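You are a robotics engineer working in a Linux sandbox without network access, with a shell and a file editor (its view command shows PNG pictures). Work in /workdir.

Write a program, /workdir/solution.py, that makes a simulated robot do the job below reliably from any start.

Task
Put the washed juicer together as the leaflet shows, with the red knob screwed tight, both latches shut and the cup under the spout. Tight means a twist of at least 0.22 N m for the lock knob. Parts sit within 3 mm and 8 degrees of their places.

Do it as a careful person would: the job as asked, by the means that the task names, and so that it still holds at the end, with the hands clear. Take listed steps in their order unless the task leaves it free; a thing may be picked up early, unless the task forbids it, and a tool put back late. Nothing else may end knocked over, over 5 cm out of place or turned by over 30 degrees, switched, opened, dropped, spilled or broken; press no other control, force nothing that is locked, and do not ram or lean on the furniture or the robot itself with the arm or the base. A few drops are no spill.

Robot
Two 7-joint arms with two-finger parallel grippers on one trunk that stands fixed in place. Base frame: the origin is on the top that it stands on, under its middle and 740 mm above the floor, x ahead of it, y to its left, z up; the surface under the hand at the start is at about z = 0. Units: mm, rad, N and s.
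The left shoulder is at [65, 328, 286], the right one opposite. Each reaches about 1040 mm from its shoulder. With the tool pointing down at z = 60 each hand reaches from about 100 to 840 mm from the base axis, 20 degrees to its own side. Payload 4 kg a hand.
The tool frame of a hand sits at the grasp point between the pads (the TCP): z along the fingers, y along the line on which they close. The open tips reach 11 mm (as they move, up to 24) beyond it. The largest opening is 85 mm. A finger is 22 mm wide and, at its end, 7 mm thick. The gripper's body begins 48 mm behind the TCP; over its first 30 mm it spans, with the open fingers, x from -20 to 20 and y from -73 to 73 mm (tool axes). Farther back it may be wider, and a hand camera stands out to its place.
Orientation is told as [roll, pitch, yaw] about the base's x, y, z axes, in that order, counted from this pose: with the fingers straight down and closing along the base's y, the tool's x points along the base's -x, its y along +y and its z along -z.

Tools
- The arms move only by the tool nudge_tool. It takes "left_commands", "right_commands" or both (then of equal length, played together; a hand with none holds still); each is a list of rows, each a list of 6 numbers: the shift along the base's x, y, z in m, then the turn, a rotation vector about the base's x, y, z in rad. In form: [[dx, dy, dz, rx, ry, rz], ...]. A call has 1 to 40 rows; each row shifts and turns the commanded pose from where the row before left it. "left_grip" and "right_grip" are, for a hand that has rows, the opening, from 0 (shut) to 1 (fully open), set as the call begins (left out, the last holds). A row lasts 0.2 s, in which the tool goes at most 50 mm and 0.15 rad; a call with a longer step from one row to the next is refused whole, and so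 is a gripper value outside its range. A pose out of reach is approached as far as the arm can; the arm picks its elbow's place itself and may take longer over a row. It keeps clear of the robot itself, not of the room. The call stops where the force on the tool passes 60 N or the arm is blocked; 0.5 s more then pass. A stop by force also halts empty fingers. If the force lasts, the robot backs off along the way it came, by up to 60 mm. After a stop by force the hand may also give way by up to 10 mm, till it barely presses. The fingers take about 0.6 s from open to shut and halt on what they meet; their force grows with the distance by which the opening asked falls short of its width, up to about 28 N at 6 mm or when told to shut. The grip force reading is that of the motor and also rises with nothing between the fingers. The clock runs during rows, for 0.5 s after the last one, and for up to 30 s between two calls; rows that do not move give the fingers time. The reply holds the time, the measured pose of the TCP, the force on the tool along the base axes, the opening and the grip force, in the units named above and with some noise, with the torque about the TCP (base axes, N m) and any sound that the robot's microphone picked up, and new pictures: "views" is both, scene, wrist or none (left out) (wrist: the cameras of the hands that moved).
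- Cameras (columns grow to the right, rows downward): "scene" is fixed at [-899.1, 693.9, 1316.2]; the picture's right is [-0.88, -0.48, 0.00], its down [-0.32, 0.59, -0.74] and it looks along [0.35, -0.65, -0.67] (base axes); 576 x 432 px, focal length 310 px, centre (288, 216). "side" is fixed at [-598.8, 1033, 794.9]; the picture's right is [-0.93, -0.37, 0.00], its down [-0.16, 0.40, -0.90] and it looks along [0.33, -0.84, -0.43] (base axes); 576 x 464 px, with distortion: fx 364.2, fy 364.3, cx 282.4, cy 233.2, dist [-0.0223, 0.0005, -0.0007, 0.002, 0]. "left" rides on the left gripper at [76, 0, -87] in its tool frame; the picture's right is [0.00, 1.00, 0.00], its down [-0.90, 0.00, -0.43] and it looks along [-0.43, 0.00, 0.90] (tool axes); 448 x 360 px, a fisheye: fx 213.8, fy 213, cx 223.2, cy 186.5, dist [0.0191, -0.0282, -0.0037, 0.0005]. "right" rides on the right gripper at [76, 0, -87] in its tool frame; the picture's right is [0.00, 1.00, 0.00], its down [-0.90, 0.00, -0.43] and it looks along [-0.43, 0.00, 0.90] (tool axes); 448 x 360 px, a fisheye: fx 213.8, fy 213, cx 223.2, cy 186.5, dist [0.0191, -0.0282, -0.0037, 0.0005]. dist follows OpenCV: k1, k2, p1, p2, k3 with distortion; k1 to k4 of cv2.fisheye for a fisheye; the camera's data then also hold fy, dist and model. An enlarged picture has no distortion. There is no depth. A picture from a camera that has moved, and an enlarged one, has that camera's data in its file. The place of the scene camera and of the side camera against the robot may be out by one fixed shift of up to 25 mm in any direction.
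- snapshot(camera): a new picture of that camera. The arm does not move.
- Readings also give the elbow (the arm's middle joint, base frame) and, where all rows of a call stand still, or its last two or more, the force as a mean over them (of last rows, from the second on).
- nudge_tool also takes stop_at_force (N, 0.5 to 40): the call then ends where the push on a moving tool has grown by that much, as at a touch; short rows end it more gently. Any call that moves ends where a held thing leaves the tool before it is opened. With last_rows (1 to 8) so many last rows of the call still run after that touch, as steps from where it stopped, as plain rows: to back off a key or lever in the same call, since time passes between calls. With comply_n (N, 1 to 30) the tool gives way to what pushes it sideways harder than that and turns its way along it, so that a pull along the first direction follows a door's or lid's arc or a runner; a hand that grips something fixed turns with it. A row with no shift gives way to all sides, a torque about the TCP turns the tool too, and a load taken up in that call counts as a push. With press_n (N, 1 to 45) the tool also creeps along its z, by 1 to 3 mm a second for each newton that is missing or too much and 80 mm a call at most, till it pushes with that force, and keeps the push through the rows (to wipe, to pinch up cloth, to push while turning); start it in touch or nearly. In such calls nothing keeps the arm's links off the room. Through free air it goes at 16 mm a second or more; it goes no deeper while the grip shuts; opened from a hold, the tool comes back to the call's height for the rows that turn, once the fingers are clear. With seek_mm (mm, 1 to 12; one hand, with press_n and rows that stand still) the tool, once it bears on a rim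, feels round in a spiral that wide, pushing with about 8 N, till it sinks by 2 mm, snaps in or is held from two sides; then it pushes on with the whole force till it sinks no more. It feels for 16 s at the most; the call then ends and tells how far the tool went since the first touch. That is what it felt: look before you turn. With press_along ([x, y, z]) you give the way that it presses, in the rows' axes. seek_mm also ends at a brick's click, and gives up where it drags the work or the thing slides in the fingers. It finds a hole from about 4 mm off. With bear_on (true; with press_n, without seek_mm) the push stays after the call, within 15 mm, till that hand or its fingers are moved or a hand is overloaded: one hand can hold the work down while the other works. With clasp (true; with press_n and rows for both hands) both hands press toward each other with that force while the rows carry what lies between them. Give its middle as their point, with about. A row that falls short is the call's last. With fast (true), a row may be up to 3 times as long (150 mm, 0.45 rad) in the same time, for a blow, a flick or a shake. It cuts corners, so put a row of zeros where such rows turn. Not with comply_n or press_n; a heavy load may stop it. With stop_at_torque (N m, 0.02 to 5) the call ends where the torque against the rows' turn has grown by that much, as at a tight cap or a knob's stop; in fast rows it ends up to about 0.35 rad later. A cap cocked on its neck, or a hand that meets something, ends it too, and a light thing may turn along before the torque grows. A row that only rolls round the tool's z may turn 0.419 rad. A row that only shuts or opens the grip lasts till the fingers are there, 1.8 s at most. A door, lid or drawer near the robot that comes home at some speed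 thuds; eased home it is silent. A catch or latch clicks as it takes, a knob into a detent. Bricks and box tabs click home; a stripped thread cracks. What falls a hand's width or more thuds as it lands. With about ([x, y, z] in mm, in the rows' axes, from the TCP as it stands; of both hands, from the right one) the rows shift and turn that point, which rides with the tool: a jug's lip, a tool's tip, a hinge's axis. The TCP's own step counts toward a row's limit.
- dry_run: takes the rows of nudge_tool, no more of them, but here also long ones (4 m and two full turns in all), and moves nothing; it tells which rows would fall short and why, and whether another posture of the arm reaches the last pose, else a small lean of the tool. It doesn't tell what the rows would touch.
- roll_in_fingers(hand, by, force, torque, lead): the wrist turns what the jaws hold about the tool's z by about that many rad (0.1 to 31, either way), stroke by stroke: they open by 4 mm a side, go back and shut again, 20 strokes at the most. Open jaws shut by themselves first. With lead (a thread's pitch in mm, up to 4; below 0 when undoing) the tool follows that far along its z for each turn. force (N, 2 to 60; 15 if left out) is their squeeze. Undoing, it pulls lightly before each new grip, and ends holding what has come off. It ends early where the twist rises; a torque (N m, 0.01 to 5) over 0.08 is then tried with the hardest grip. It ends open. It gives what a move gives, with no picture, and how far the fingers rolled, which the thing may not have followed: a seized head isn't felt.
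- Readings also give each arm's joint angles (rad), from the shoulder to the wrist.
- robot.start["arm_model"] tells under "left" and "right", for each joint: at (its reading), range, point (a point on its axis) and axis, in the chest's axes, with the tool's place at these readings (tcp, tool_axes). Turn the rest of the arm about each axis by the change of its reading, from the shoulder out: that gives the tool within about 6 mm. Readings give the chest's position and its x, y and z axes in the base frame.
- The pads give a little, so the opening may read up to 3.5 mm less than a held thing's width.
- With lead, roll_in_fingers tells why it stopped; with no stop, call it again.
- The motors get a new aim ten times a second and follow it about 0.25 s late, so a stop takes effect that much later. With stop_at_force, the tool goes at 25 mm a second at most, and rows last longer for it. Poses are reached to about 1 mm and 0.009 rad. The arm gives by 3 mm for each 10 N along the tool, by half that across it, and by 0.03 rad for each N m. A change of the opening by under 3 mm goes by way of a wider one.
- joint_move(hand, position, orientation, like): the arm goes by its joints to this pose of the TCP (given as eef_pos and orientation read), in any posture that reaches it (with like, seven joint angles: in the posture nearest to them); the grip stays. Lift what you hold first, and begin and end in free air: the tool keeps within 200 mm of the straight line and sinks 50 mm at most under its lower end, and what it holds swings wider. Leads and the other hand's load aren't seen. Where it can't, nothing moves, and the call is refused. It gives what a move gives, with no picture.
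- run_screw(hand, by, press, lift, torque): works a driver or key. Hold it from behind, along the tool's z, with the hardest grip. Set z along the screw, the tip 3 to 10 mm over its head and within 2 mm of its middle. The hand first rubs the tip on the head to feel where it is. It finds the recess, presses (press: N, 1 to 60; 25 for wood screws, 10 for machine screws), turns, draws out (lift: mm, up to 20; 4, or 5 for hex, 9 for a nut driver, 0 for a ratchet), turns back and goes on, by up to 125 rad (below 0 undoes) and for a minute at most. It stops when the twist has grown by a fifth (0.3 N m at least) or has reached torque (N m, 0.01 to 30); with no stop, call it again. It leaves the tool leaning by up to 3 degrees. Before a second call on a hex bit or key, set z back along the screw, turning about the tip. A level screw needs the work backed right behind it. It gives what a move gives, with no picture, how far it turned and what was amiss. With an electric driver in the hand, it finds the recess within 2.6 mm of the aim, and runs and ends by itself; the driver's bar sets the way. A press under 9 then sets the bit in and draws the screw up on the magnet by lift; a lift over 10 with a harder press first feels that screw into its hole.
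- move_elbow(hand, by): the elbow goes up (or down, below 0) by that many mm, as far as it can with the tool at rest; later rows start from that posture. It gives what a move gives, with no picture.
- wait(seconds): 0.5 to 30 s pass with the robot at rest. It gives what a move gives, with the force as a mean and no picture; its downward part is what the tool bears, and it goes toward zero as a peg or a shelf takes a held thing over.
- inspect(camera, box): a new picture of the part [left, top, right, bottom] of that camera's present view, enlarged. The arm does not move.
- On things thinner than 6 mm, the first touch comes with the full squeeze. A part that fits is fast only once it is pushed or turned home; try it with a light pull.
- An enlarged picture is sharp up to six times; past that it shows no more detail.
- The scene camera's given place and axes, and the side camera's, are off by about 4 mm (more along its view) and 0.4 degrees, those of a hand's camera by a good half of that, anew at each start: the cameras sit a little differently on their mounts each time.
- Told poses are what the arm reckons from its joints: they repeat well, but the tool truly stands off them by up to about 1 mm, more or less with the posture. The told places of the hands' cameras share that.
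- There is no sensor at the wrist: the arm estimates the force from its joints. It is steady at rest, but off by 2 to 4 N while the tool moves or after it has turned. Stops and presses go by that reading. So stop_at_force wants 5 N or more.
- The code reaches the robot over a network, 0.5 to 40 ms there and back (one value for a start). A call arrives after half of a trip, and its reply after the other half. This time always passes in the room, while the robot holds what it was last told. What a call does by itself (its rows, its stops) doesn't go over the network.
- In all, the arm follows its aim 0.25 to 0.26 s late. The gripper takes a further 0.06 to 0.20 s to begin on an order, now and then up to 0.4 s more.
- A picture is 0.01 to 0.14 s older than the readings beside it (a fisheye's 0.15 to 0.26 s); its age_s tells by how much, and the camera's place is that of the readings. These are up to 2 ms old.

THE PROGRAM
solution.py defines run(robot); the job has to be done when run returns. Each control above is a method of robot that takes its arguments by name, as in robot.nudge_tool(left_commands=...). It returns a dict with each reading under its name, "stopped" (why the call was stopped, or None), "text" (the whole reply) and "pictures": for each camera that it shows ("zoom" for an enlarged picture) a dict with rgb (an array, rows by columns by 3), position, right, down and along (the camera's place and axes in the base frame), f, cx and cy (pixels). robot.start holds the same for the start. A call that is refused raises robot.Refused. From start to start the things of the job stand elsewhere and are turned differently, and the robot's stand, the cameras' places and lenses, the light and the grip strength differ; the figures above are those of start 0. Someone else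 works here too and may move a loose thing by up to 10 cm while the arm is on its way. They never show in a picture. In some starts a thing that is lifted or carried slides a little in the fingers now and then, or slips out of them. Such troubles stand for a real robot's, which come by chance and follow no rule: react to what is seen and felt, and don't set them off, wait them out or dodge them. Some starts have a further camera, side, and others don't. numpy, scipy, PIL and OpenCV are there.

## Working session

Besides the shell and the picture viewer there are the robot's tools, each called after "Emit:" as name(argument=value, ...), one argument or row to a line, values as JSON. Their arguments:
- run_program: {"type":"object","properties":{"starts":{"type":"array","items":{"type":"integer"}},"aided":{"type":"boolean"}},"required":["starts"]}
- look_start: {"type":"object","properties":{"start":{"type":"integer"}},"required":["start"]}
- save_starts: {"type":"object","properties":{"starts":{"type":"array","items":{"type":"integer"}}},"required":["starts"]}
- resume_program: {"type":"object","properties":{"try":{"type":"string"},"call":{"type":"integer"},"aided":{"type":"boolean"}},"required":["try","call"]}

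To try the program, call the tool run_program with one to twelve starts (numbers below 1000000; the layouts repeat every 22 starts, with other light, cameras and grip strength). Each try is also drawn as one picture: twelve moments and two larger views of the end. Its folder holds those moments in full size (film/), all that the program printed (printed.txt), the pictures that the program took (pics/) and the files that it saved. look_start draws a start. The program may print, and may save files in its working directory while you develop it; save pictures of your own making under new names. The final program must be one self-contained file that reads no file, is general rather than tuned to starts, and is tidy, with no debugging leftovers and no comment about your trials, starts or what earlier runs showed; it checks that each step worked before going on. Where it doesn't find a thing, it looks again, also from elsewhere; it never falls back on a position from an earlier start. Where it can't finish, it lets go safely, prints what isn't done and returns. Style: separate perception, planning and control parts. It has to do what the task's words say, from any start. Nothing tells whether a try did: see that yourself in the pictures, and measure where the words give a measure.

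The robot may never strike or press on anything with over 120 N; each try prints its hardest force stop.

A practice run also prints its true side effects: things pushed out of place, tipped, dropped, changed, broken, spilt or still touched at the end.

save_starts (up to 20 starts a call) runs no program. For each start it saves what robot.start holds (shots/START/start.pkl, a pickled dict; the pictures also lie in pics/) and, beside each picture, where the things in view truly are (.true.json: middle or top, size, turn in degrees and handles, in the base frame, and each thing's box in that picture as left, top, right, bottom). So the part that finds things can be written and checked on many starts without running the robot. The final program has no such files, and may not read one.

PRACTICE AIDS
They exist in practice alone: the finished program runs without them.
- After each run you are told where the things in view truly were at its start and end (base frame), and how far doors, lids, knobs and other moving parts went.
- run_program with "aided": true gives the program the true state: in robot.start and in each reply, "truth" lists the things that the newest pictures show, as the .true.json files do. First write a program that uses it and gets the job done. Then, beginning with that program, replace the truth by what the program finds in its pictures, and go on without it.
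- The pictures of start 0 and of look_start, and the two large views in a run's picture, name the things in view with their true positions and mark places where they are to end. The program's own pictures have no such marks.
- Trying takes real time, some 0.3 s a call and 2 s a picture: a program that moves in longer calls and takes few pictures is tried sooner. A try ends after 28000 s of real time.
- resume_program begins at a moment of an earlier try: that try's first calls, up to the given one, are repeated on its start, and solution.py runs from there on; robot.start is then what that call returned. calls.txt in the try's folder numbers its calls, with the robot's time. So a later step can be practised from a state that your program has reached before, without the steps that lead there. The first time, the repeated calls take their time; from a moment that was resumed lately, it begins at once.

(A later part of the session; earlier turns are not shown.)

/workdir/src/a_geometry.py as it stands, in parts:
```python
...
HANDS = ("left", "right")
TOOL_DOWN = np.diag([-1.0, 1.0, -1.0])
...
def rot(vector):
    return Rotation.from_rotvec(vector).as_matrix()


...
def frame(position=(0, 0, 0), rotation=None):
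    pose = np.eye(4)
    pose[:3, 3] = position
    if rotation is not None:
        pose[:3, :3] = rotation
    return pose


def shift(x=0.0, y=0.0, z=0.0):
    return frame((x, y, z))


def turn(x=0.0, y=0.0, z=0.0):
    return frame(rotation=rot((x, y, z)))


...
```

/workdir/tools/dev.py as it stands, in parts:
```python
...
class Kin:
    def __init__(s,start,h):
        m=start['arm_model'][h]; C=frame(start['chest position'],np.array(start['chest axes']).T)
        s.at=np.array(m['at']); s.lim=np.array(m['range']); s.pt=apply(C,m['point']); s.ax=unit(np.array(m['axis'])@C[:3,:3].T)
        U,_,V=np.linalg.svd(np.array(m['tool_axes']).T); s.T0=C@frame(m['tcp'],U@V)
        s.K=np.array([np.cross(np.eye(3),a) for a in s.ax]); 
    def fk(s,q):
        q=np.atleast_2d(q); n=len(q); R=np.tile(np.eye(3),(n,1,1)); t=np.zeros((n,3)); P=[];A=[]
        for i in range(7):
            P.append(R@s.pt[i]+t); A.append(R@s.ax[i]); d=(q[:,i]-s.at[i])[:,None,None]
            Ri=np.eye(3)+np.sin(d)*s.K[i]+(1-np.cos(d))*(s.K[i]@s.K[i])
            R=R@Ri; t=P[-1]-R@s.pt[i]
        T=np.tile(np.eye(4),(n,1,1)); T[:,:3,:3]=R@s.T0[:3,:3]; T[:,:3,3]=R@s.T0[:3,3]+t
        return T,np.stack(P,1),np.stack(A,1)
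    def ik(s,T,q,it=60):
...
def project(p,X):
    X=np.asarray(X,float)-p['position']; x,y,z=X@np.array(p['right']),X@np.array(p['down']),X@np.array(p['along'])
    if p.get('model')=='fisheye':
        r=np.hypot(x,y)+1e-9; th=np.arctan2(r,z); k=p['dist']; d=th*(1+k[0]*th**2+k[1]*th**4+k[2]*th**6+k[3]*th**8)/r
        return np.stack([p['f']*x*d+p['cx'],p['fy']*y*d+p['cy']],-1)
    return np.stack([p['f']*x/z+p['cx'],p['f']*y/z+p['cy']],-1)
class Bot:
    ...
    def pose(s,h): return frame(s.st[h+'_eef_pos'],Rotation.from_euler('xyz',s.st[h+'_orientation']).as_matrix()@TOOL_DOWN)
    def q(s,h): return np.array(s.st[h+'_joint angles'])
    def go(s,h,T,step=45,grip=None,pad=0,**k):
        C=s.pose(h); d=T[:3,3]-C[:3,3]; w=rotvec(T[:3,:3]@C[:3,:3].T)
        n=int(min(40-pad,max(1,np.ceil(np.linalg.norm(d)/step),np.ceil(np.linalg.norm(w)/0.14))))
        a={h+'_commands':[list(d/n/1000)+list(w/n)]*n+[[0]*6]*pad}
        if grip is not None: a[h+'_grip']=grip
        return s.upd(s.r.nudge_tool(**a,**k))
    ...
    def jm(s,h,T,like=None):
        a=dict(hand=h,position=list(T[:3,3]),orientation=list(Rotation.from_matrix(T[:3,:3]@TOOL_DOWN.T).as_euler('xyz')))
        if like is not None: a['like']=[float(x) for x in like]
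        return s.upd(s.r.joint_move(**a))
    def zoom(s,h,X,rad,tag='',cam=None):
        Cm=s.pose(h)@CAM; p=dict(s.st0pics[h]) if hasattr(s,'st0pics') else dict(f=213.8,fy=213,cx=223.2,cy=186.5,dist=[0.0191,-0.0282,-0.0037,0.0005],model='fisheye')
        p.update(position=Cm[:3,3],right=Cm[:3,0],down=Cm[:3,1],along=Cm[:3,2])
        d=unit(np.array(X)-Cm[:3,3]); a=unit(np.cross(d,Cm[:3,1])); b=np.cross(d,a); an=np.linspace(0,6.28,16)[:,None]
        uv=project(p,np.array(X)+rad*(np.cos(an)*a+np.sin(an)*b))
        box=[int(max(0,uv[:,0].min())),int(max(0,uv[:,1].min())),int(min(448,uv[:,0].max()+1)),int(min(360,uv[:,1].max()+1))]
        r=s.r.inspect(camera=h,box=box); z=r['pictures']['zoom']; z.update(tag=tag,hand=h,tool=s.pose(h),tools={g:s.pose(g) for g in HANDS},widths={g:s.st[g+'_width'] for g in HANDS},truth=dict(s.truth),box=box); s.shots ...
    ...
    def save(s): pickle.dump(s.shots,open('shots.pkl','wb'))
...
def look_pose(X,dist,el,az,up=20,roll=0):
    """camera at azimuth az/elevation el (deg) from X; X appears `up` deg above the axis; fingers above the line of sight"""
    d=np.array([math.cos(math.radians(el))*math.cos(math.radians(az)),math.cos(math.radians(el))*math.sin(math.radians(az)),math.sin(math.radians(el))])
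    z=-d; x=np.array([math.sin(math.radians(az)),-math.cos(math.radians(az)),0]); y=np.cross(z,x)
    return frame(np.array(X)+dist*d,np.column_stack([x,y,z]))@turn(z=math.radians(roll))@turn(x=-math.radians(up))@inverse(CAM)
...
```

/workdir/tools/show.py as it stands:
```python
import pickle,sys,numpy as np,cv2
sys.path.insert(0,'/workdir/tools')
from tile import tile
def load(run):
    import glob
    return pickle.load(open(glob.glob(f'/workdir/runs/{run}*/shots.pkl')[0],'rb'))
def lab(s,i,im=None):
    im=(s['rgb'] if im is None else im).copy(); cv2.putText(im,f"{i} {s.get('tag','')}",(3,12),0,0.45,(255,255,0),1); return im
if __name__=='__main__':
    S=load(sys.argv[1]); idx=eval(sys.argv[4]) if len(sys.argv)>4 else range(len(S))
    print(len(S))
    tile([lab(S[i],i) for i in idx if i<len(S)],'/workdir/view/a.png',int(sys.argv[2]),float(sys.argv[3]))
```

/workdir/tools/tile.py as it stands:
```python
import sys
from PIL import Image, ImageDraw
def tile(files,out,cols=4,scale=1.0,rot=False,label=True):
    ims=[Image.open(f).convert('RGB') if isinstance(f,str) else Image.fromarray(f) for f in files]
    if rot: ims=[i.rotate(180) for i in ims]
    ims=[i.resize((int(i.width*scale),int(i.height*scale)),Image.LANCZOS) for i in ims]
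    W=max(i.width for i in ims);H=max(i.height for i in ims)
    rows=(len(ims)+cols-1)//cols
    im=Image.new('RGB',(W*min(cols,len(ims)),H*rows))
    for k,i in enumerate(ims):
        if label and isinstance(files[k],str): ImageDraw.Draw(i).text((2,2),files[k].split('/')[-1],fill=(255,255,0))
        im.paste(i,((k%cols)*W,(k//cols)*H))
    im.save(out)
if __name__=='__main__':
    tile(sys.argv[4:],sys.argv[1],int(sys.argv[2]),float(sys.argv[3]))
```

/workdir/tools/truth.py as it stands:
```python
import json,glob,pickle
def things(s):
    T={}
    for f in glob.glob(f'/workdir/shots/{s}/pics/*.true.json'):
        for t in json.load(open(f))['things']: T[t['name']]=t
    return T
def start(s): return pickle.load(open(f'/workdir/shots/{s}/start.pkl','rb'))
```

View /workdir/view/a.png

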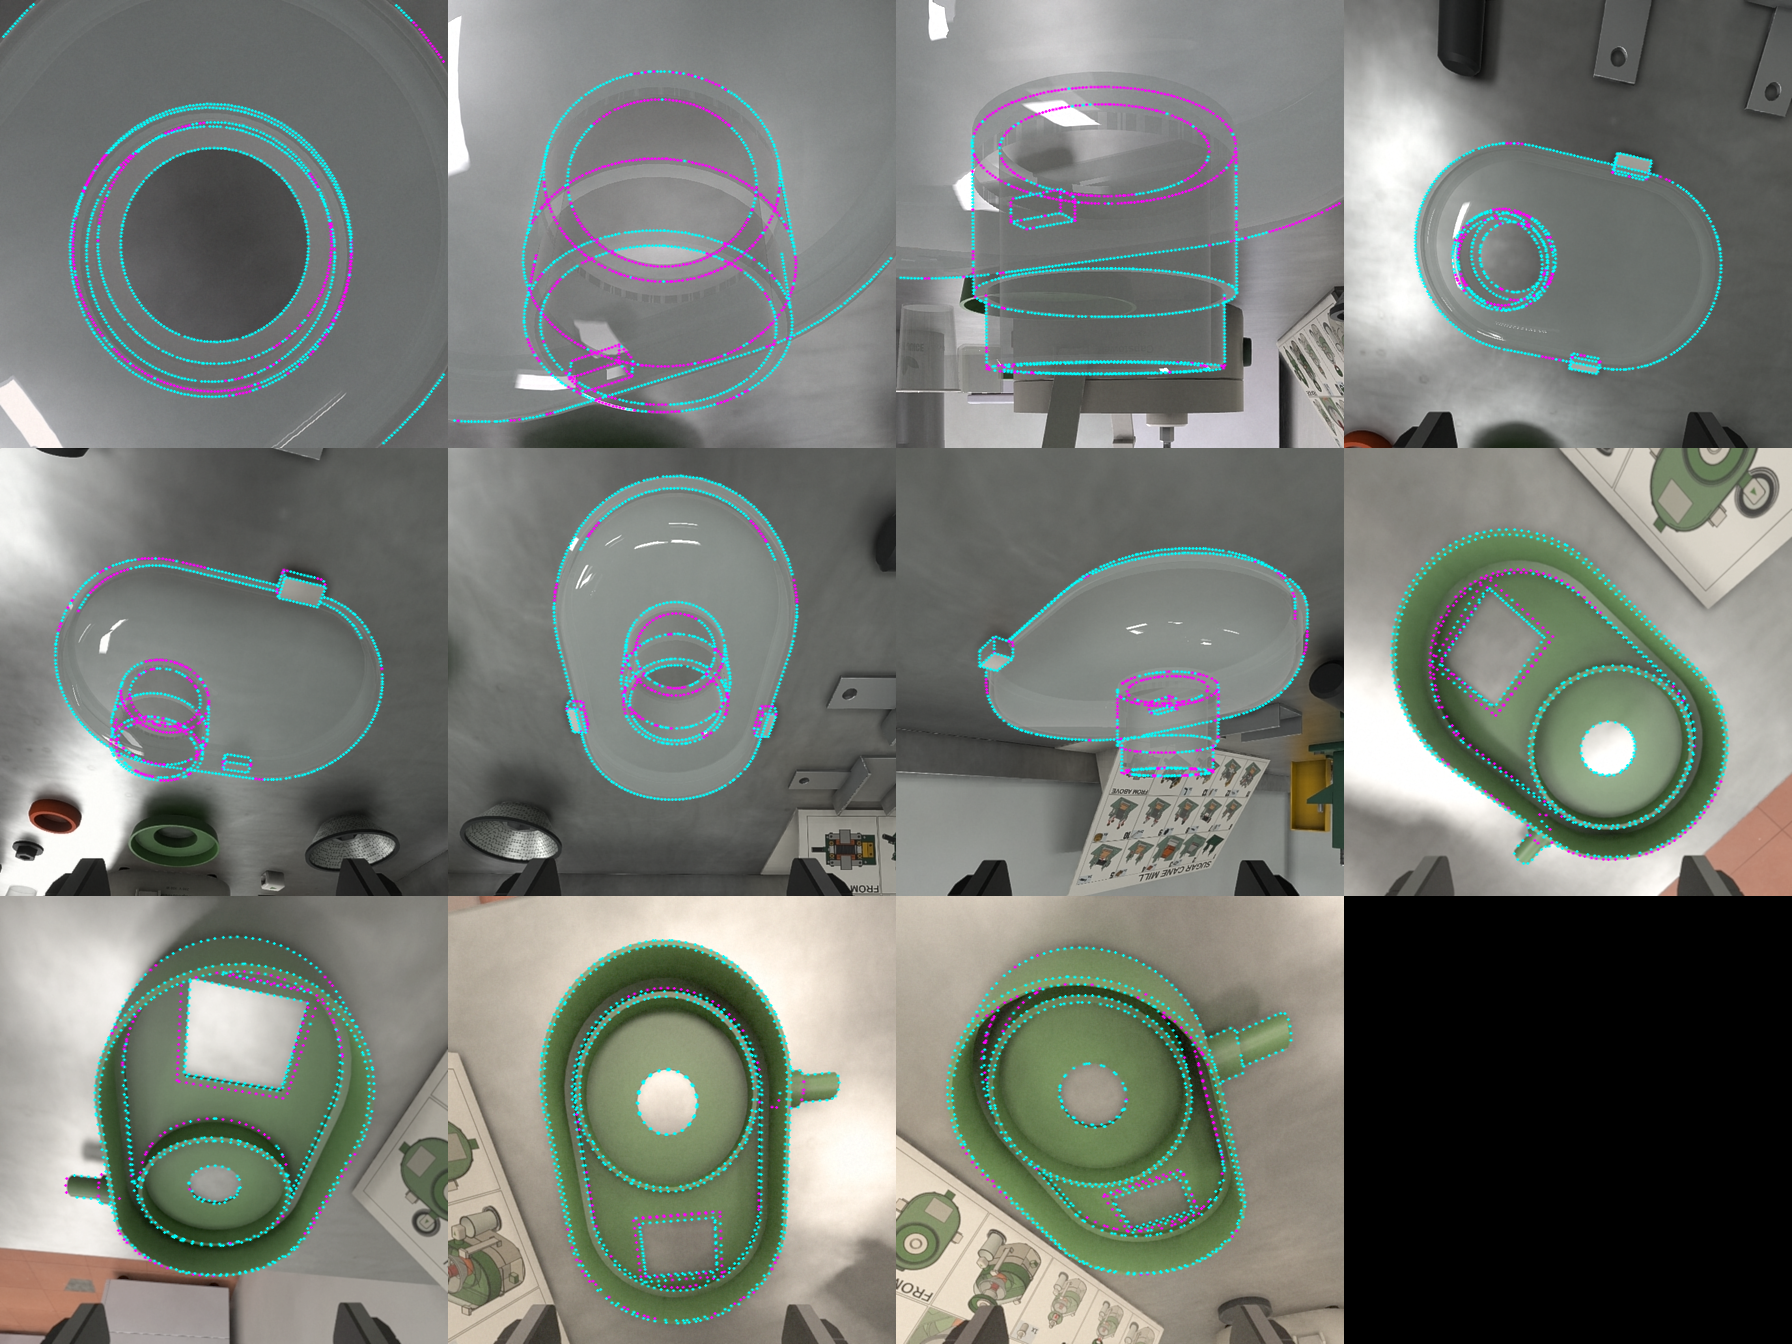

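```bash
cd /workdir
cd tools; cat > layouts.py <<'EOF'
from truth import *
import numpy as np,cv2,math,sys
from tile import tile
def plot(s,sc=.36):
    T=things(s); im=np.full((int(900*sc),int(1850*sc),3),255,np.uint8)
    f=lambda x,y:(int((750-y)*sc),int((780-x)*sc))
    for c in((60,330,46),(60,-330,46),(0,0,50)): cv2.circle(im,f(*c[:2]),int(c[2]*sc),(120,120,120),-1)
    for n,t in T.items():
        if 'size' not in t: continue
        a=math.radians(t['yaw']); R=np.array([[math.cos(a),-math.sin(a)],[math.sin(a),math.cos(a)]])
        P=np.array([[-1,-1],[1,-1],[1,1],[-1,1]])*np.array(t['size'][:2])/2@R.T+t['centre'][:2]
        job=any(k in n for k in 'juice pulp cup knob coupl basket pusher collar dish spout latch'.split()) and 'leaflet' not in n
        cv2.polylines(im,[np.array([f(*p) for p in P])],True,(0,120,0) if job else (200,0,0),1)
        if 'motor' in n: cv2.line(im,f(*t['centre'][:2]),f(*(t['centre'][:2]+R@[0,-110])),(0,0,255),2)
        if job and 'latch' not in n: cv2.putText(im,n.split()[-1][:4],(f(*t['centre'][:2])[0]-12,f(*t['centre'][:2])[1]+3),0,.35,(0,0,0),1)
    cv2.putText(im,str(s),(3,15),0,.6,(0,0,0),2); im[-1]=0; im[:,-1]=0; return im
if __name__=='__main__':
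    tile([plot(s) for s in range(21)],'/workdir/view/a.png',3,1)
    N={}
    for s in range(22):
        for n,t in things(s).items(): N.setdefault(n,[]).append(t)
    for n,v in N.items(): print(n,len(v),v[0].get('size'),[k for k in v[0] if k not in('name','centre','size','yaw','box','tilt')])
    m=start(0)['arm_model']
    for h in m: print(h,m[h])
EOF
python3 layouts.py
```

```text
juicer motor unit 22 [230.0, 231.0, 144.0] ['foot_top_z']
pulp drawer 22 [80.0, 90.0, 78.0] ['foot_top_z', 'handles']
juice bowl 22 [180.0, 224.0, 45.0] ['foot_top_z', 'handles']
seal collar 22 [56.0, 56.0, 15.0] ['foot_top_z']
drive coupling 22 [38.0, 39.0, 16.0] ['foot_top_z']
mesh basket 22 [108.0, 108.0, 38.0] ['foot_top_z', 'handles']
juicer cover 22 [160.0, 224.0, 80.0] ['foot_top_z', 'handles']
feed dish 22 [110.0, 110.0, 30.0] ['foot_top_z', 'handles']
food pusher 22 [58.0, 58.0, 86.0] ['foot_top_z']
spout tip 22 [33.0, 25.0, 25.0] ['foot_top_z']
tasting cup 22 [57.0, 57.0, 80.0] ['foot_top_z']
lock knob 22 [28.0, 28.0, 22.0] ['foot_top_z']
left lid latch 22 None ['handles', 'moves', 'axis', 'pivot', 'now', 'shut_open']
right lid latch 21 None ['handles', 'moves', 'axis', 'pivot', 'now', 'shut_open']
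crank 6 [82.0, 26.0, 121.0] ['foot_top_z', 'handles']
cane trough 8 [164.0, 70.0, 24.0] ['foot_top_z', 'handles']
juicer leaflet 16 [420.0, 193.0, 265.0] ['foot_top_z']
cane mill leaflet 1 [420.0, 193.0, 265.0] ['foot_top_z']
left {'at': [1.92841, -0.48031, 1.17216, 1.65073, 0.44558, 1.67918, 2.39285], 'range': [[-3.05433, 3.05433], [-2.19911, 2.19911], [-3.05433, 3.05433], [0.03491, 2.53073], [-3.05433, 3.05433], [-2.04204, 2.04204], [-3.05433, 3.05433]], 'point': [[60.0, 330.0, -128.3], [65.0, 328.1, 0.0], [105.0, 417.0, 186.6], [134.9, 504.0, 375.9], [282.4, 358.8, 401.1], [359.4, 286.9, 412.5], [359.5, 287.1, 245.1]], 'axis': [[0.0, 0.0, -1.0], [0.9367, -0.3501, 0.0], [0.1618, 0.4329, 0.8868], [0.6497, 0.6297, -0.4259], [0.7274, -0.6776, 0.108], [0.6814, 0.7319, 0.0029], [0.0018, 0.0023, -1.0]], 'slides': [False, False, False, False, False, False, False], 'tcp': [359.8, 287.4, 103.0], 'tool_axes': [[-1.0, 0.001, -0.0018], [0.0009, 1.0, 0.0023], [0.0018, 0.0023, -1.0]]}
right {'at': [0.56165, 0.2515, -0.19879, 1.46102, 0.04974, 1.43414, 2.38063], 'range': [[-3.05433, 3.05433], [-2.19911, 2.19911], [-3.05433, 3.05433], [0.03491, 2.53073], [-3.05433, 3.05433], [-2.04204, 2.04204], [-3.05433, 3.05433]], 'point': [[60.0, -330.0, -128.3], [62.9, -334.5, 0.0], [110.6, -312.1, 203.8], [150.5, -279.5, 407.9], [295.7, -132.5, 379.8], [371.5, -60.0, 365.3], [371.4, -59.8, 197.9]], 'axis': [[0.0, 0.0, 1.0], [-0.5326, 0.8464, 0.0], [-0.2106, -0.1325, -0.9685], [-0.684, 0.7278, 0.0492], [-0.7173, -0.6833, 0.1363], [-0.6898, 0.724, 0.0], [0.0, 0.0, 1.0]], 'slides': [False, False, False, False, False, False, False], 'tcp': [371.4, -59.9, 55.8], 'tool_axes': [[-1.0, -0.0002, 0.0], [-0.0002, 1.0, 0.0], [0.0, 0.0, -1.0]]}
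```

View /workdir/view/a.png

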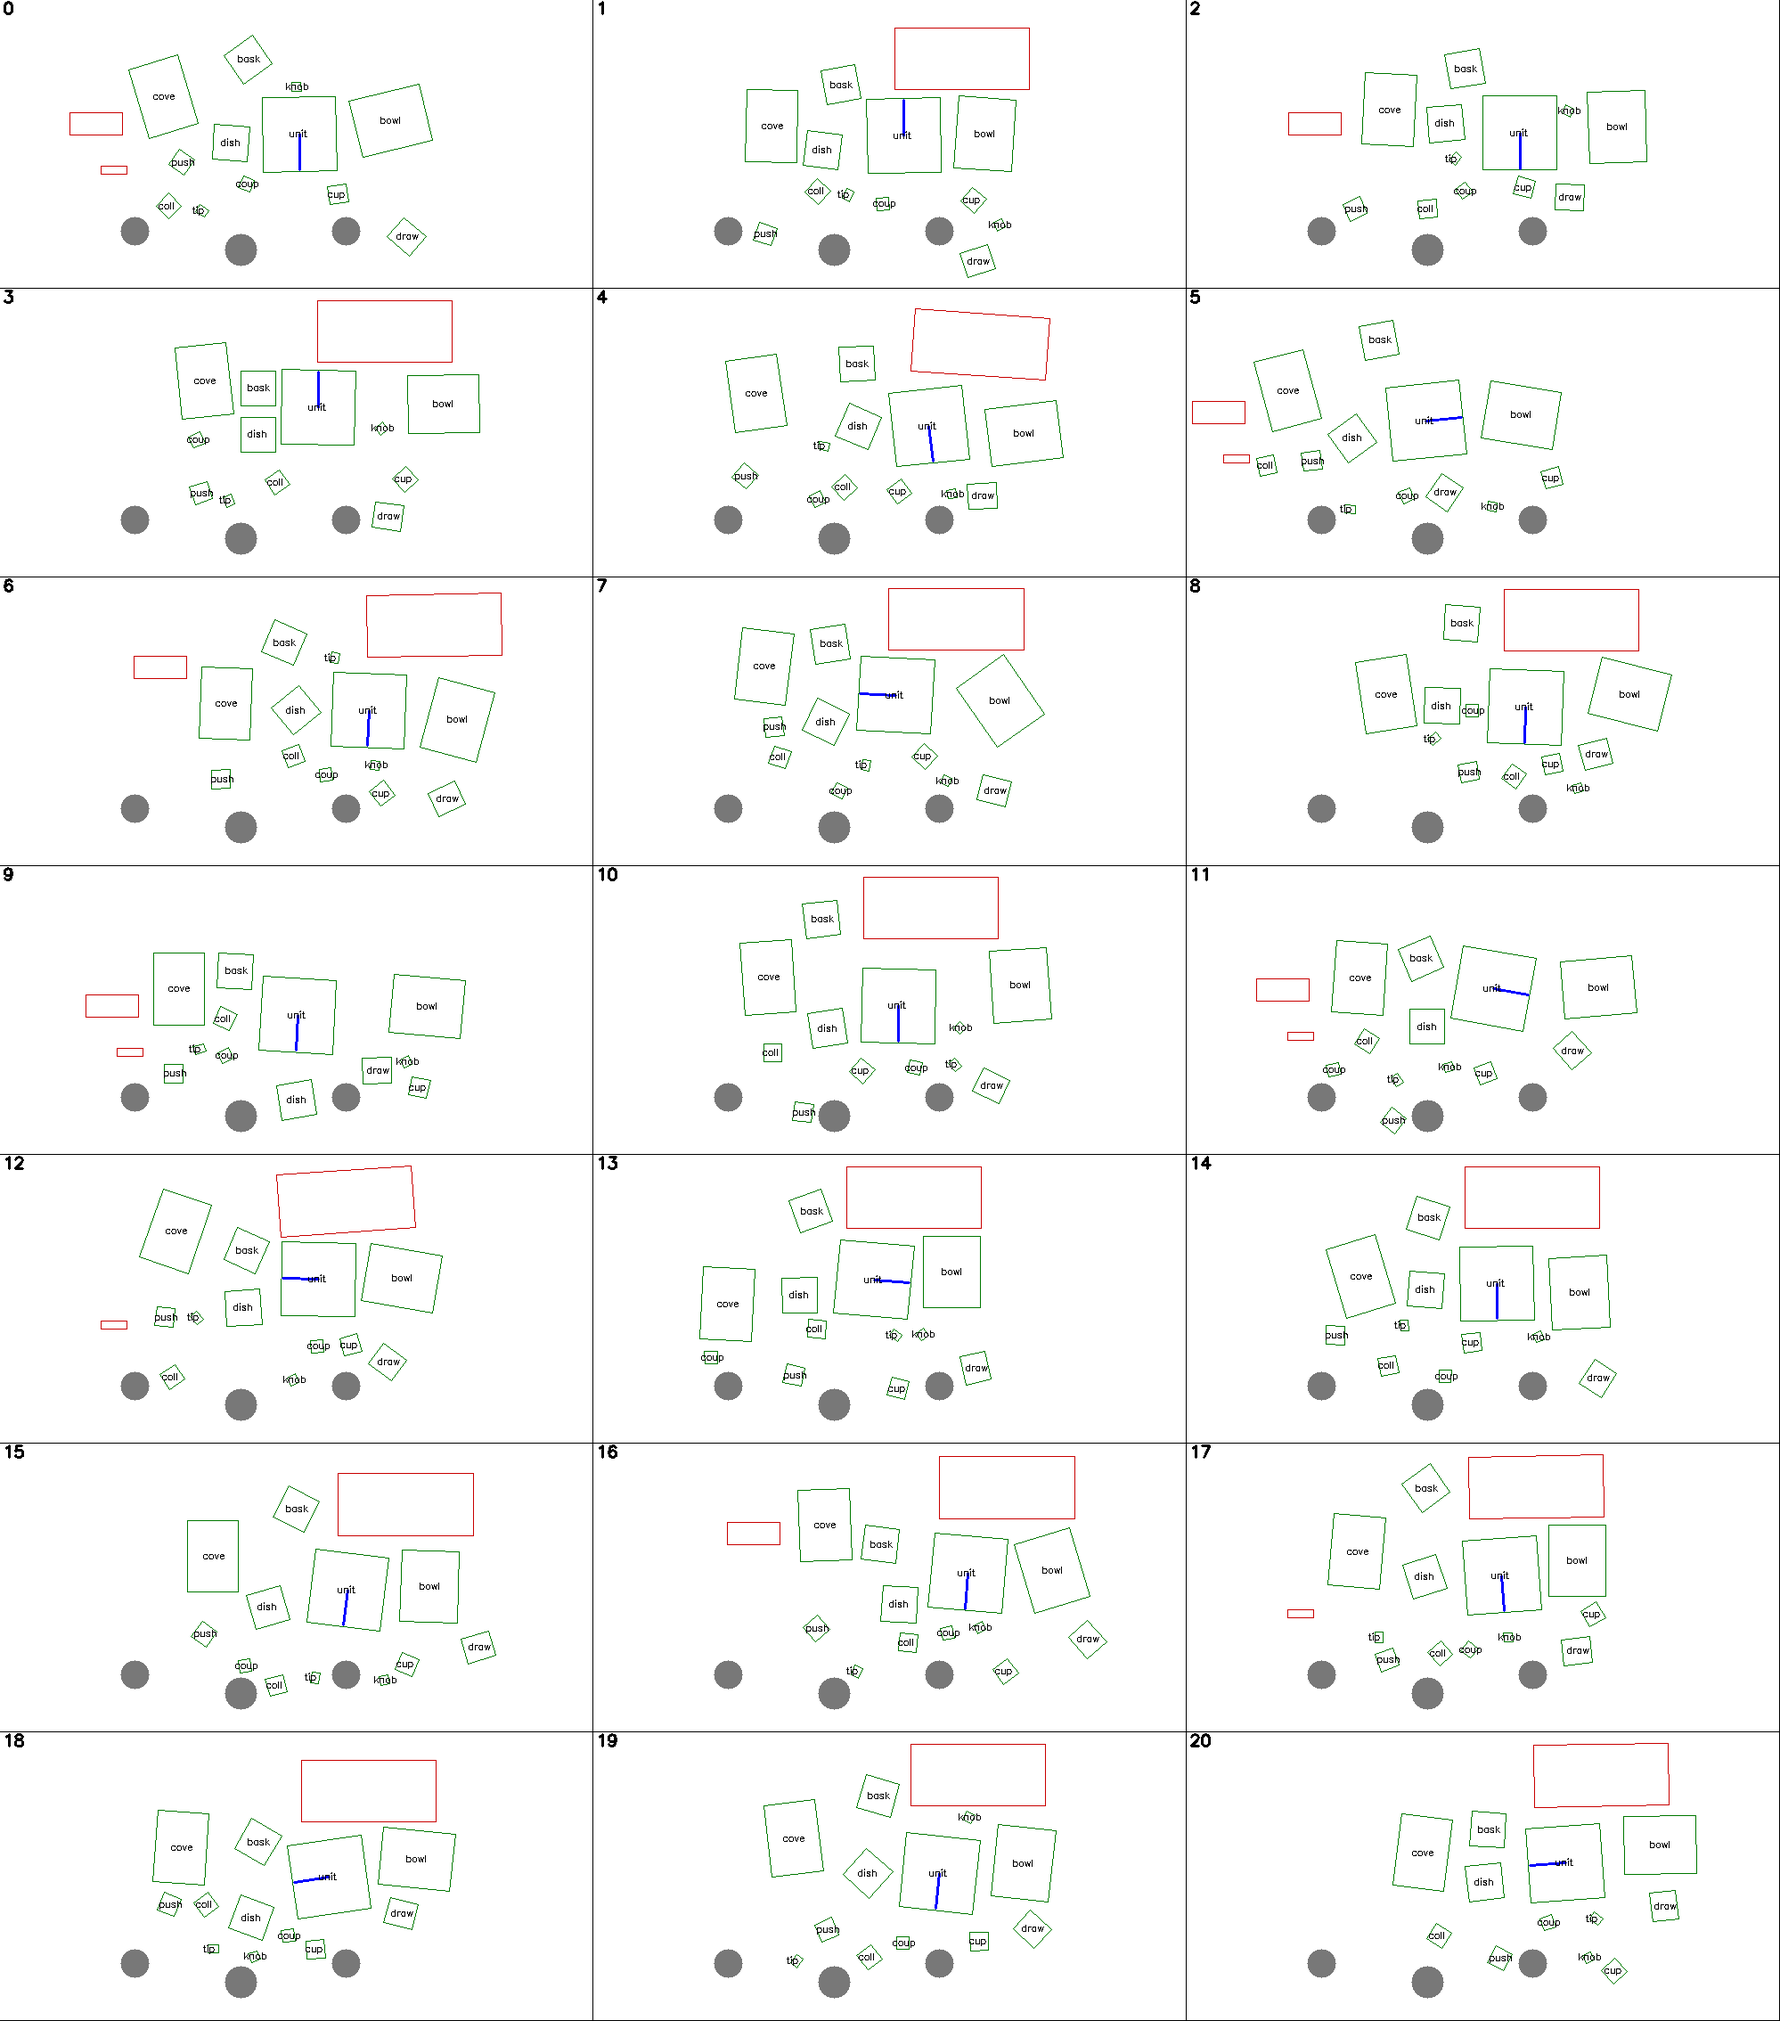

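```bash
cd /workdir/tools; python3 -c "
from truth import *
from dev import *
T=things(5)
for n,t in T.items():
    if 'handles' in t:
        print(n,{k:v for k,v in t.items() if k not in('box','name')})
for h in HANDS:
  k=Kin(start(0),h); F,P,A=k.fk(np.zeros(7)); print(h,np.round(P[0],1),np.round(A[0],2),np.round(F[0],2),sep='\n')
"; cat ../runs/009_start3/calls.txt | head -30; tail -c 1500 ../runs/009_start3/printed.txt
```

```text
pulp drawer {'centre': [145.0, -55.0, 39.0], 'size': [80.0, 90.0, 78.0], 'yaw': 56.0, 'tilt': 0, 'foot_top_z': [0.0, 78.0], 'handles': [[173.0, -74.0, 48.0]]}
juice bowl {'centre': [386.0, -294.0, 23.0], 'size': [180.0, 224.0, 45.0], 'yaw': 171.0, 'tilt': 0, 'foot_top_z': [0.0, 45.0], 'handles': [[473.0, -309.0, 36.0]]}
mesh basket {'centre': [619.0, 150.0, 19.0], 'size': [108.0, 108.0, 38.0], 'yaw': 101.0, 'tilt': 0, 'foot_top_z': [0.0, 38.0], 'handles': [[629.0, 99.0, 34.0]]}
juicer cover {'centre': [462.0, 435.0, 40.0], 'size': [160.0, 224.0, 80.0], 'yaw': -75.0, 'tilt': 0, 'foot_top_z': [0.0, 80.0], 'handles': [[501.0, 445.0, 56.0]]}
feed dish {'centre': [314.0, 233.0, 15.0], 'size': [110.0, 110.0, 30.0], 'yaw': -54.0, 'tilt': 0, 'foot_top_z': [0.0, 30.0], 'handles': [[283.0, 276.0, 24.0]]}
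right lid latch {'centre': [459.0, -20.0, 106.0], 'handles': [[478.0, -18.0, 135.0]], 'moves': 'turns', 'axis': [-0.1, 1.0, 0.0], 'pivot': [426.0, -23.0, 50.0], 'now': 30.0, 'shut_open': [0.0, 30.0]}
left lid latch {'centre': [227.0, -43.0, 106.0], 'handles': [[208.0, -44.0, 135.0]], 'moves': 'turns', 'axis': [0.1, -1.0, 0.0], 'pivot': [261.0, -39.0, 50.0], 'now': 30.0, 'shut_open': [0.0, 30.0]}
cane trough {'centre': [395.0, 650.0, 12.0], 'size': [164.0, 70.0, 24.0], 'yaw': -90.0, 'tilt': 0, 'foot_top_z': [0.0, 24.0], 'handles': [[395.0, 650.0, 14.0]]}
crank {'centre': [250.0, 594.0, 13.0], 'size': [82.0, 26.0, 121.0], 'yaw': -90.0, 'tilt': 90, 'foot_top_z': [0.0, 26.0], 'handles': [[252.0, 627.0, 13.0]]}
left
[[  59.9  330.1  157.4]
 [  59.9  335.4  285.7]
 [  59.9  341.8  496.1]
 [  59.9  335.4  706.5]
 [  59.9  329.   914.9]
 [  59.9  328.9 1020.9]
 [  59.9  328.6 1188.3]]
[[ 0.  0. -1.]
 [ 0.  1.  0.]
 [-0. -0.  1.]
 [ 0.  1.  0.]
 [-0. -0.  1.]
 [-0.  1.  0.]
 [-0. -0.  1.]]
[[-1.00000e+00  0.00000e+00 -0.00000e+00  5.99800e+01]
 [-0.00000e+00 -1.00000e+00 -0.00000e+00  3.28610e+02]
 [-0.00000e+00 -0.00000e+00  1.00000e+00  1.33038e+03]
 [ 0.00000e+00  0.00000e+00  0.00000e+00  1.00000e+00]]
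right
[[  59.9 -329.9  157.4]
 [  60.  -335.3  285.7]
 [  59.9 -341.7  496.1]
 [  59.9 -335.2  706.5]
 [  59.9 -329.   914.9]
 [  60.  -328.8 1020.8]
 [  59.9 -328.5 1188.2]]
[[ 0.  0.  1.]
 [-0.  1.  0.]
 [ 0.  0. -1.]
 [-0.  1.  0.]
 [ 0.  0. -1.]
 [-0.  1. -0.]
 [ 0. -0. -1.]]
[[-1.00000e+00  0.00000e+00 -0.00000e+00  5.98400e+01]
 [-0.00000e+00 -1.00000e+00  0.00000e+00 -3.28440e+02]
 [-0.00000e+00  0.00000e+00  1.00000e+00  1.33032e+03]
 [ 0.00000e+00  0.00000e+00  0.00000e+00  1.00000e+00]]
1 2.0 s nudge_tool
2 2.0 s inspect
3 2.1 s inspect
4 2.1 s inspect
5 2.1 s inspect
6 2.1 s inspect
7 2.2 s inspect
8 3.0 s nudge_tool
9 3.1 s inspect
10 3.1 s inspect
11 3.1 s inspect
12 3.1 s inspect
13 3.1 s inspect
14 3.2 s inspect
15 6.0 s nudge_tool
16 6.0 s inspect
17 6.0 s inspect
18 6.0 s inspect
19 6.1 s inspect
20 6.1 s inspect
21 6.1 s inspect
22 7.2 s nudge_tool
23 10.5 s joint_move
24 12.0 s nudge_tool
25 12.0 s inspect
26 13.8 s nudge_tool
27 16.1 s joint_move
28 17.6 s nudge_tool
29 17.7 s inspect
30 19.2 s nudge_tool
[[37.85, 0.1], [63.73, 0.07]] [[188.65, 0.09], [319.42, 0.08]] [[63.98, 0.02], [18.38, 0.02]] real 111
```

```bash
cd /workdir/tools; python3 -c "
from show import *
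from dev import *
S=load('008_start9'); print([(i,s.get('tag'),s['rgb'].shape) for i,s in enumerate(S)])
import cv2
g=lambda im,k:(255*(im/255.)**(1/k)).astype(np.uint8)
ims=[lab(S[i],i,g(S[i]['rgb'],1.6)) for i in (1,3,5,9,0,12)]+[S[-2]['rgb'],S[-1]['rgb']]
tile(ims,'/workdir/view/a.png',4,1)
for r in ('009_start3',):
  T=load(r)
  for i in (0,6,12): print({h:np.round(q,2).tolist() for h,q in T[i]['q'].items()})
"
```

```text
[(0, 'grip 1', (448, 448, 3)), (1, 'own 1', (448, 448, 3)), (2, 'grip 0.7', (448, 448, 3)), (3, 'own 0.7', (448, 448, 3)), (4, 'grip 0.4', (448, 448, 3)), (5, 'own 0.4', (448, 448, 3)), (6, 'grip 0.15', (448, 448, 3)), (7, 'own 0.15', (448, 448, 3)), (8, 'grip 0', (448, 448, 3)), (9, 'own 0', (448, 448, 3)), (10, 'side 1.6', (448, 448, 3)), (11, 'side 1.6', (448, 448, 3)), (12, 'side 3.1', (448, 448, 3)), (13, 'side 3.1', (448, 448, 3)), (14, 'back open', (448, 448, 3)), (15, '', (360, 448, 3)), (16, None, (461, 576, 3)), (17, None, (432, 576, 3))]
{'left': [0.56, 0.69, -0.32, 0.59, 0.02, 2.05, 2.32], 'right': [2.09, -0.6, 1.83, 1.15, 0.58, 2.05, 3.06]}
{'left': [0.5, 0.64, -0.33, 0.69, 0.01, 2.02, 2.36], 'right': [2.09, -0.61, 1.83, 1.15, 0.58, 2.05, 3.07]}
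{'left': [-0.61, 0.48, -0.79, 1.07, 0.31, 2.05, 3.06], 'right': [2.54, -0.5, 2.05, 1.14, 0.32, 2.05, 2.74]}
```

View /workdir/view/a.png

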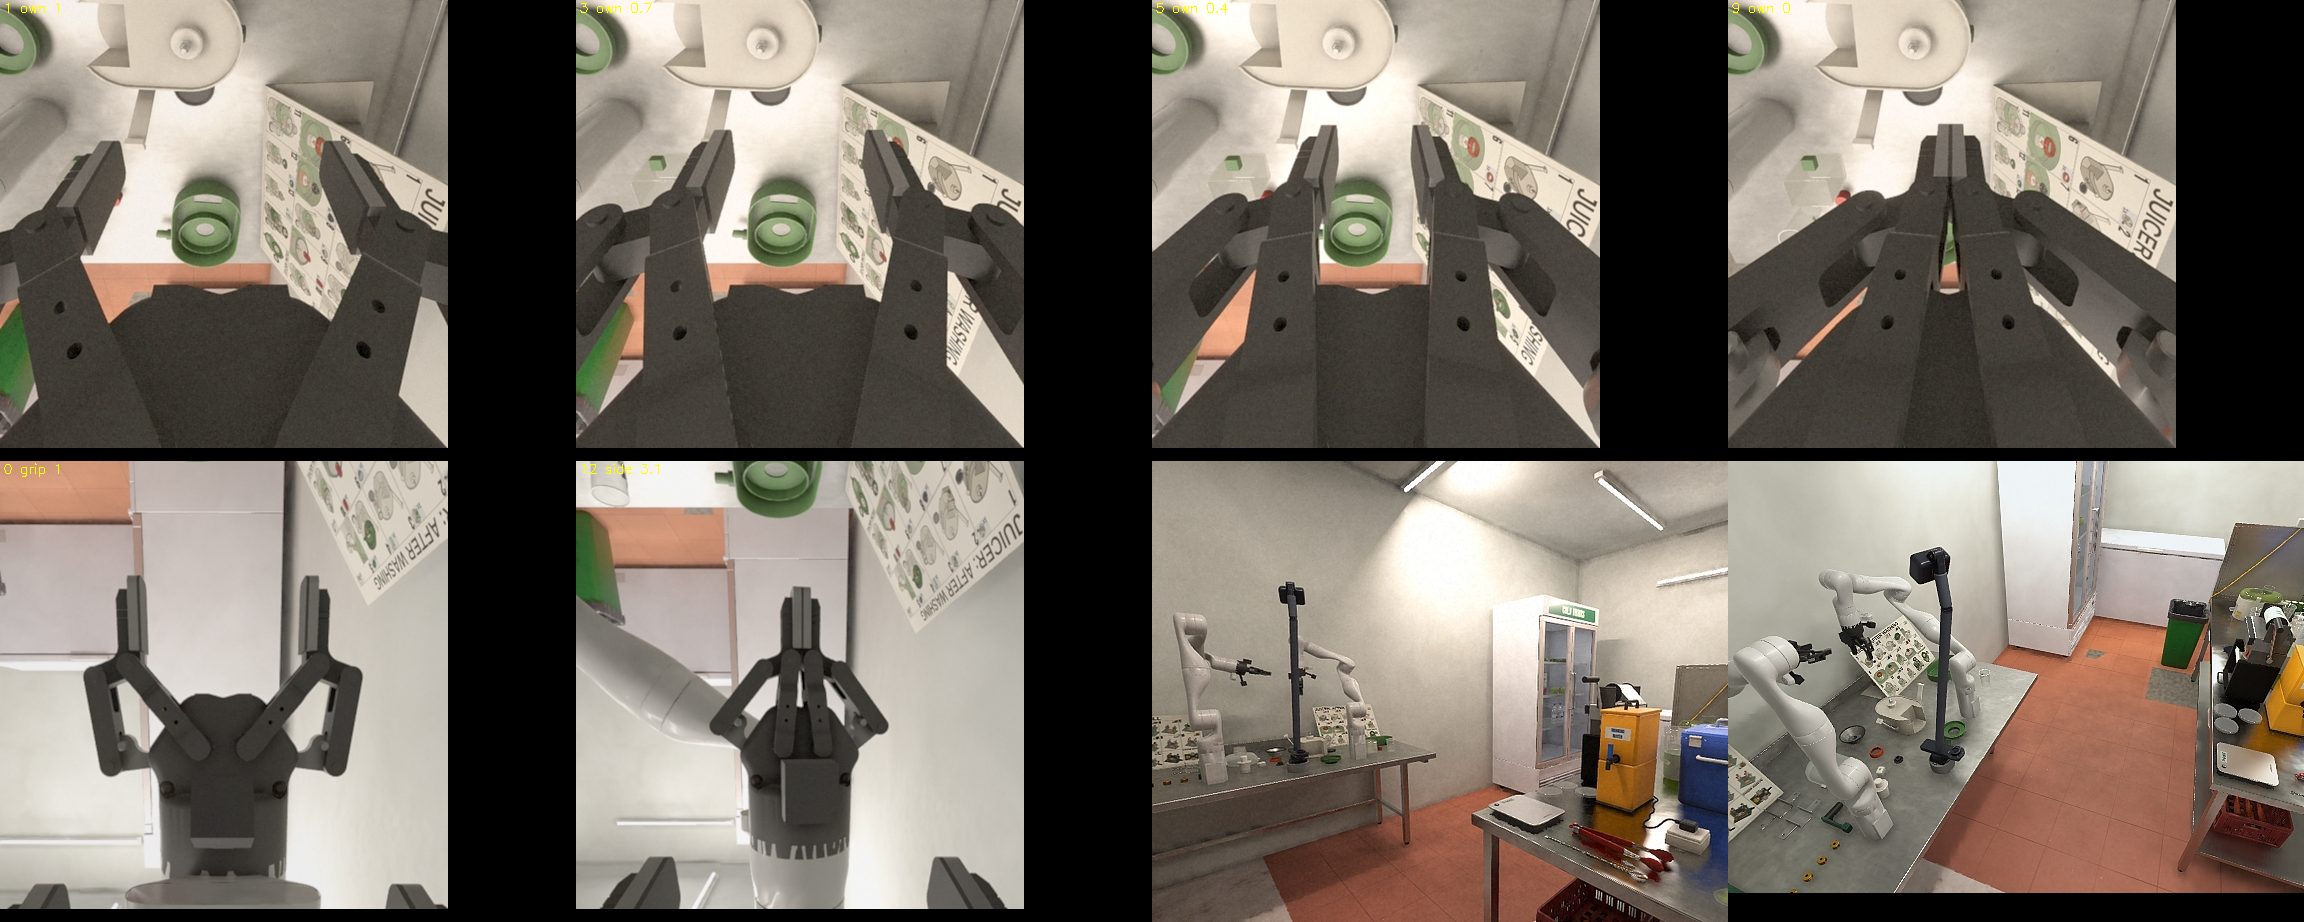

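```bash
cd /workdir; cat > solution.py <<'EOF'
import sys,time; sys.path.insert(0,'/workdir/tools')
from dev import *
def run(robot):
    b=Bot(robot); b.st0pics=robot.start['pictures']
    def P(x,y,z,yaw=0,tilt=0): return frame([x,y,z],rot([0,0,math.radians(yaw)])@rot([0,math.radians(tilt),0])@TOOL_DOWN)
    def show(t,h):
        print(t,h,np.round(b.q(h),2),np.round(b.st[h+'_eef_pos']),round(b.st['clock'],1),b.st['stopped'])
    for h,s in(('left',1),('right',-1)):
        T=P(180,s*650,380,s*70); q,ok,_=b.kin[h].ik(T,np.array([[-1.2,0.1,0,1.4,0,1.5,0]]))
        for y in range(0,360,30):
            T=P(180,s*650,380,y); q,ok,_=b.kin[h].ik(T,np.array([[-1.2,0.1,0,1.4,0,1.5,0]]))
            if ok[0] and abs(q[0,6]-1.5)<.3: break
        print('like',np.round(q[0],2)); b.jm(h,T,q[0]); show('park',h)
    h='right'
    b.go(h,shift(10)@b.pose(h)); show('small',h)
    b.go(h,shift(0,0,-60)@b.pose(h)); show('down',h)
    b.go(h,shift(0,0,60)@b.pose(h)); show('up',h)
    for i in range(4):
        b.go(h,shift(60,-330)@turn(z=.5)@shift(-60,330)@b.pose(h)); show('arc',h)
    for X,rad,L in (((0,0,110),170,((400,35,-10),(420,30,25),(400,60,0))),((60,330,110),190,((450,35,-20),(450,55,-45)))):
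      for d,el,az in L:
        T=look_pose(X,d,el,az,up=12,roll=180)
        try:
            r=b.jm(h,T); show('jm',h); b.zoom(h,X,rad,'mast')
        except robot.Refused as e: print('ref',str(e)[:100])
    for c in('scene','side'):
        try:
            p=robot.start['pictures'][c]; uv=project({**p,'model':None},np.array([[0,0,120.],[60,330,120]]))
            for u in uv:
                z=robot.inspect(camera=c,box=[int(u[0]-40),int(u[1]-35),int(u[0]+40),int(u[1]+35)])['pictures']['zoom']; b.shots.append(z)
        except Exception as e: print(c,str(e)[:80])
    b.save()
EOF
```

```text
(no output)
```

Emit:
run_program(
  starts=[9],
  aided=true,
)

```text
start 9: the program ran to its end; ended at 32 s after 22 calls; force stops 0; side effects: none; picture: runs/010_start9/film.png
truly, at the start (base frame, mm): juicer motor unit middle [315.0, -179.0, 72.0], turned -93.0 degrees; pulp drawer middle [142.0, -426.0, 39.0], turned -179.0 degrees; juice bowl middle [343.0, -582.0, 23.0], turned 175.0 degrees; seal collar middle [304.0, 48.0, 8.0], turned 155.0 degrees; drive coupling middle [190.0, 46.0, 8.0], turned -155.0 degrees; mesh basket middle [453.0, 16.0, 19.0], turned 177.0 degrees; juicer cover middle [397.0, 192.0, 40.0], turned -90.0 degrees; feed dish middle [52.0, -175.0, 15.0], turned 100.0 degrees; food pusher middle [133.0, 208.0, 43.0], turned -179.0 degrees; spout tip middle [210.0, 128.0, 13.0], turned 109.0 degrees; tasting cup middle [89.0, -558.0, 40.0], turned 78.0 degrees; lock knob middle [170.0, -517.0, 11.0], turned 24.0 degrees; left lid latch middle [290.0, -33.0, 106.0], turned to 30.0 degrees (shut 0.0, open 30.0); right lid latch middle [280.0, -266.0, 106.0], turned to 30.0 degrees (shut 0.0, open 30.0); crank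 middle [200.0, 344.0, 13.0], turned -90.0 degrees; cane trough middle [345.0, 400.0, 12.0], turned -90.0 degrees
truly, at the end (base frame, mm): juicer motor unit middle [315.0, -179.0, 72.0], turned -93.0 degrees; pulp drawer middle [142.0, -426.0, 39.0], turned -179.0 degrees; juice bowl middle [343.0, -582.0, 23.0], turned 175.0 degrees; seal collar middle [304.0, 48.0, 8.0], turned 155.0 degrees; drive coupling middle [190.0, 46.0, 8.0], turned -155.0 degrees; mesh basket middle [453.0, 16.0, 19.0], turned 177.0 degrees; juicer cover middle [397.0, 192.0, 40.0], turned -90.0 degrees; feed dish middle [52.0, -175.0, 15.0], turned 100.0 degrees; food pusher middle [133.0, 208.0, 43.0], turned -179.0 degrees; spout tip middle [210.0, 128.0, 13.0], turned 109.0 degrees; tasting cup middle [89.0, -558.0, 40.0], turned 78.0 degrees; lock knob middle [170.0, -517.0, 11.0], turned 24.0 degrees; left lid latch middle [290.0, -33.0, 106.0], turned to 30.0 degrees (shut 0.0, open 30.0); bridge bar middle [145.0, 693.0, 8.0], turned 0.0 degrees; thumb nut middle [145.0, 603.0, 8.0], turned -90.0 degrees; thumb nut middle [145.0, 547.0, 8.0], turned -90.0 degrees
truly, parts that move: left lid latch turns from 0 (shut) to 30 (open) degrees: 30 at the start, 30 to 30 on the way, 30 at the end; right lid latch turns from 0 (shut) to 30 (open) degrees: 30 at the start, 30 to 30 on the way, 30 at the end
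like [-1.3   0.07 -0.09  1.55  0.01  1.52  1.73]
park left [-1.19  0.06  0.03  1.56 -0.01  1.52  1.75] [180. 650. 380.] 4.7 None
like [-1.28  0.07 -0.06  1.56  0.    1.52  1.21]
park right [-1.18  0.07  0.04  1.56 -0.    1.52  1.22] [ 180. -650.  380.] 9.4 None
small right [-1.16  0.08  0.03  1.55 -0.    1.52  1.19] [ 190. -650.  380.] 10.1 None
down right [-1.16  0.1   0.04  1.72 -0.    1.33  1.19] [ 190. -649.  319.] 11.0 None
up right [-1.15  0.07  0.04  1.55 -0.    1.52  1.19] [ 190. -650.  380.] 11.9 None
arc right [-0.86  0.08 -0.18  1.54  0.02  1.51  1.18] [ 327. -550.  379.] 14.0 None
arc right [-0.67  0.11 -0.55  1.53  0.06  1.52  1.12] [ 400. -394.  379.] 15.4 None
arc right [-0.35  0.13 -0.76  1.53  0.09  1.52  1.09] [ 388. -223.  379.] 16.8 None
arc right [-0.01  0.16 -0.97  1.52  0.13  1.53  1.04] [298. -79. 380.] 19.0 None
jm right [-0.08  1.16 -1.09  1.44 -0.08  1.64  2.01] [271. -49. 237.] 22.5 None
ref it found no way there; nothing moved
jm right [ 0.11  0.77 -1.26  1.42 -0.01  1.65  1.79] [196.  -0. 342.] 24.2 None
jm right [ 0.61  1.42 -1.1   0.18 -0.1   2.01  1.68] [357. 222. 266.] 28.1 None
jm right [ 0.33  0.51 -0.7   1.47 -0.56  1.19  1.62] [233. 158. 364.] 32.1 None
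side -6 is not a number from 0 to 576
```

```bash
cd /workdir/tools; python3 show.py 010 3 1.3; python3 -c "
from show import *
for s in load('010'): print(np.round(s['position']),np.round(s['along'],2),round(s['f']))"
```

```text
7
[324. -57. 340.] [-0.68  0.12 -0.73] 451
[201.   1. 458.] [-0.31 -0.   -0.95] 450
[407. 204. 369.] [-0.64  0.24 -0.73] 456
[244. 148. 480.] [-0.28  0.27 -0.92] 455
[-711.  752. 1165.] [ 0.27 -0.73 -0.63] 2006
[-711.  752. 1165.] [ 0.27 -0.73 -0.63] 2006
[-1862.   400.   496.] [ 0.72 -0.67 -0.16] 1923
```

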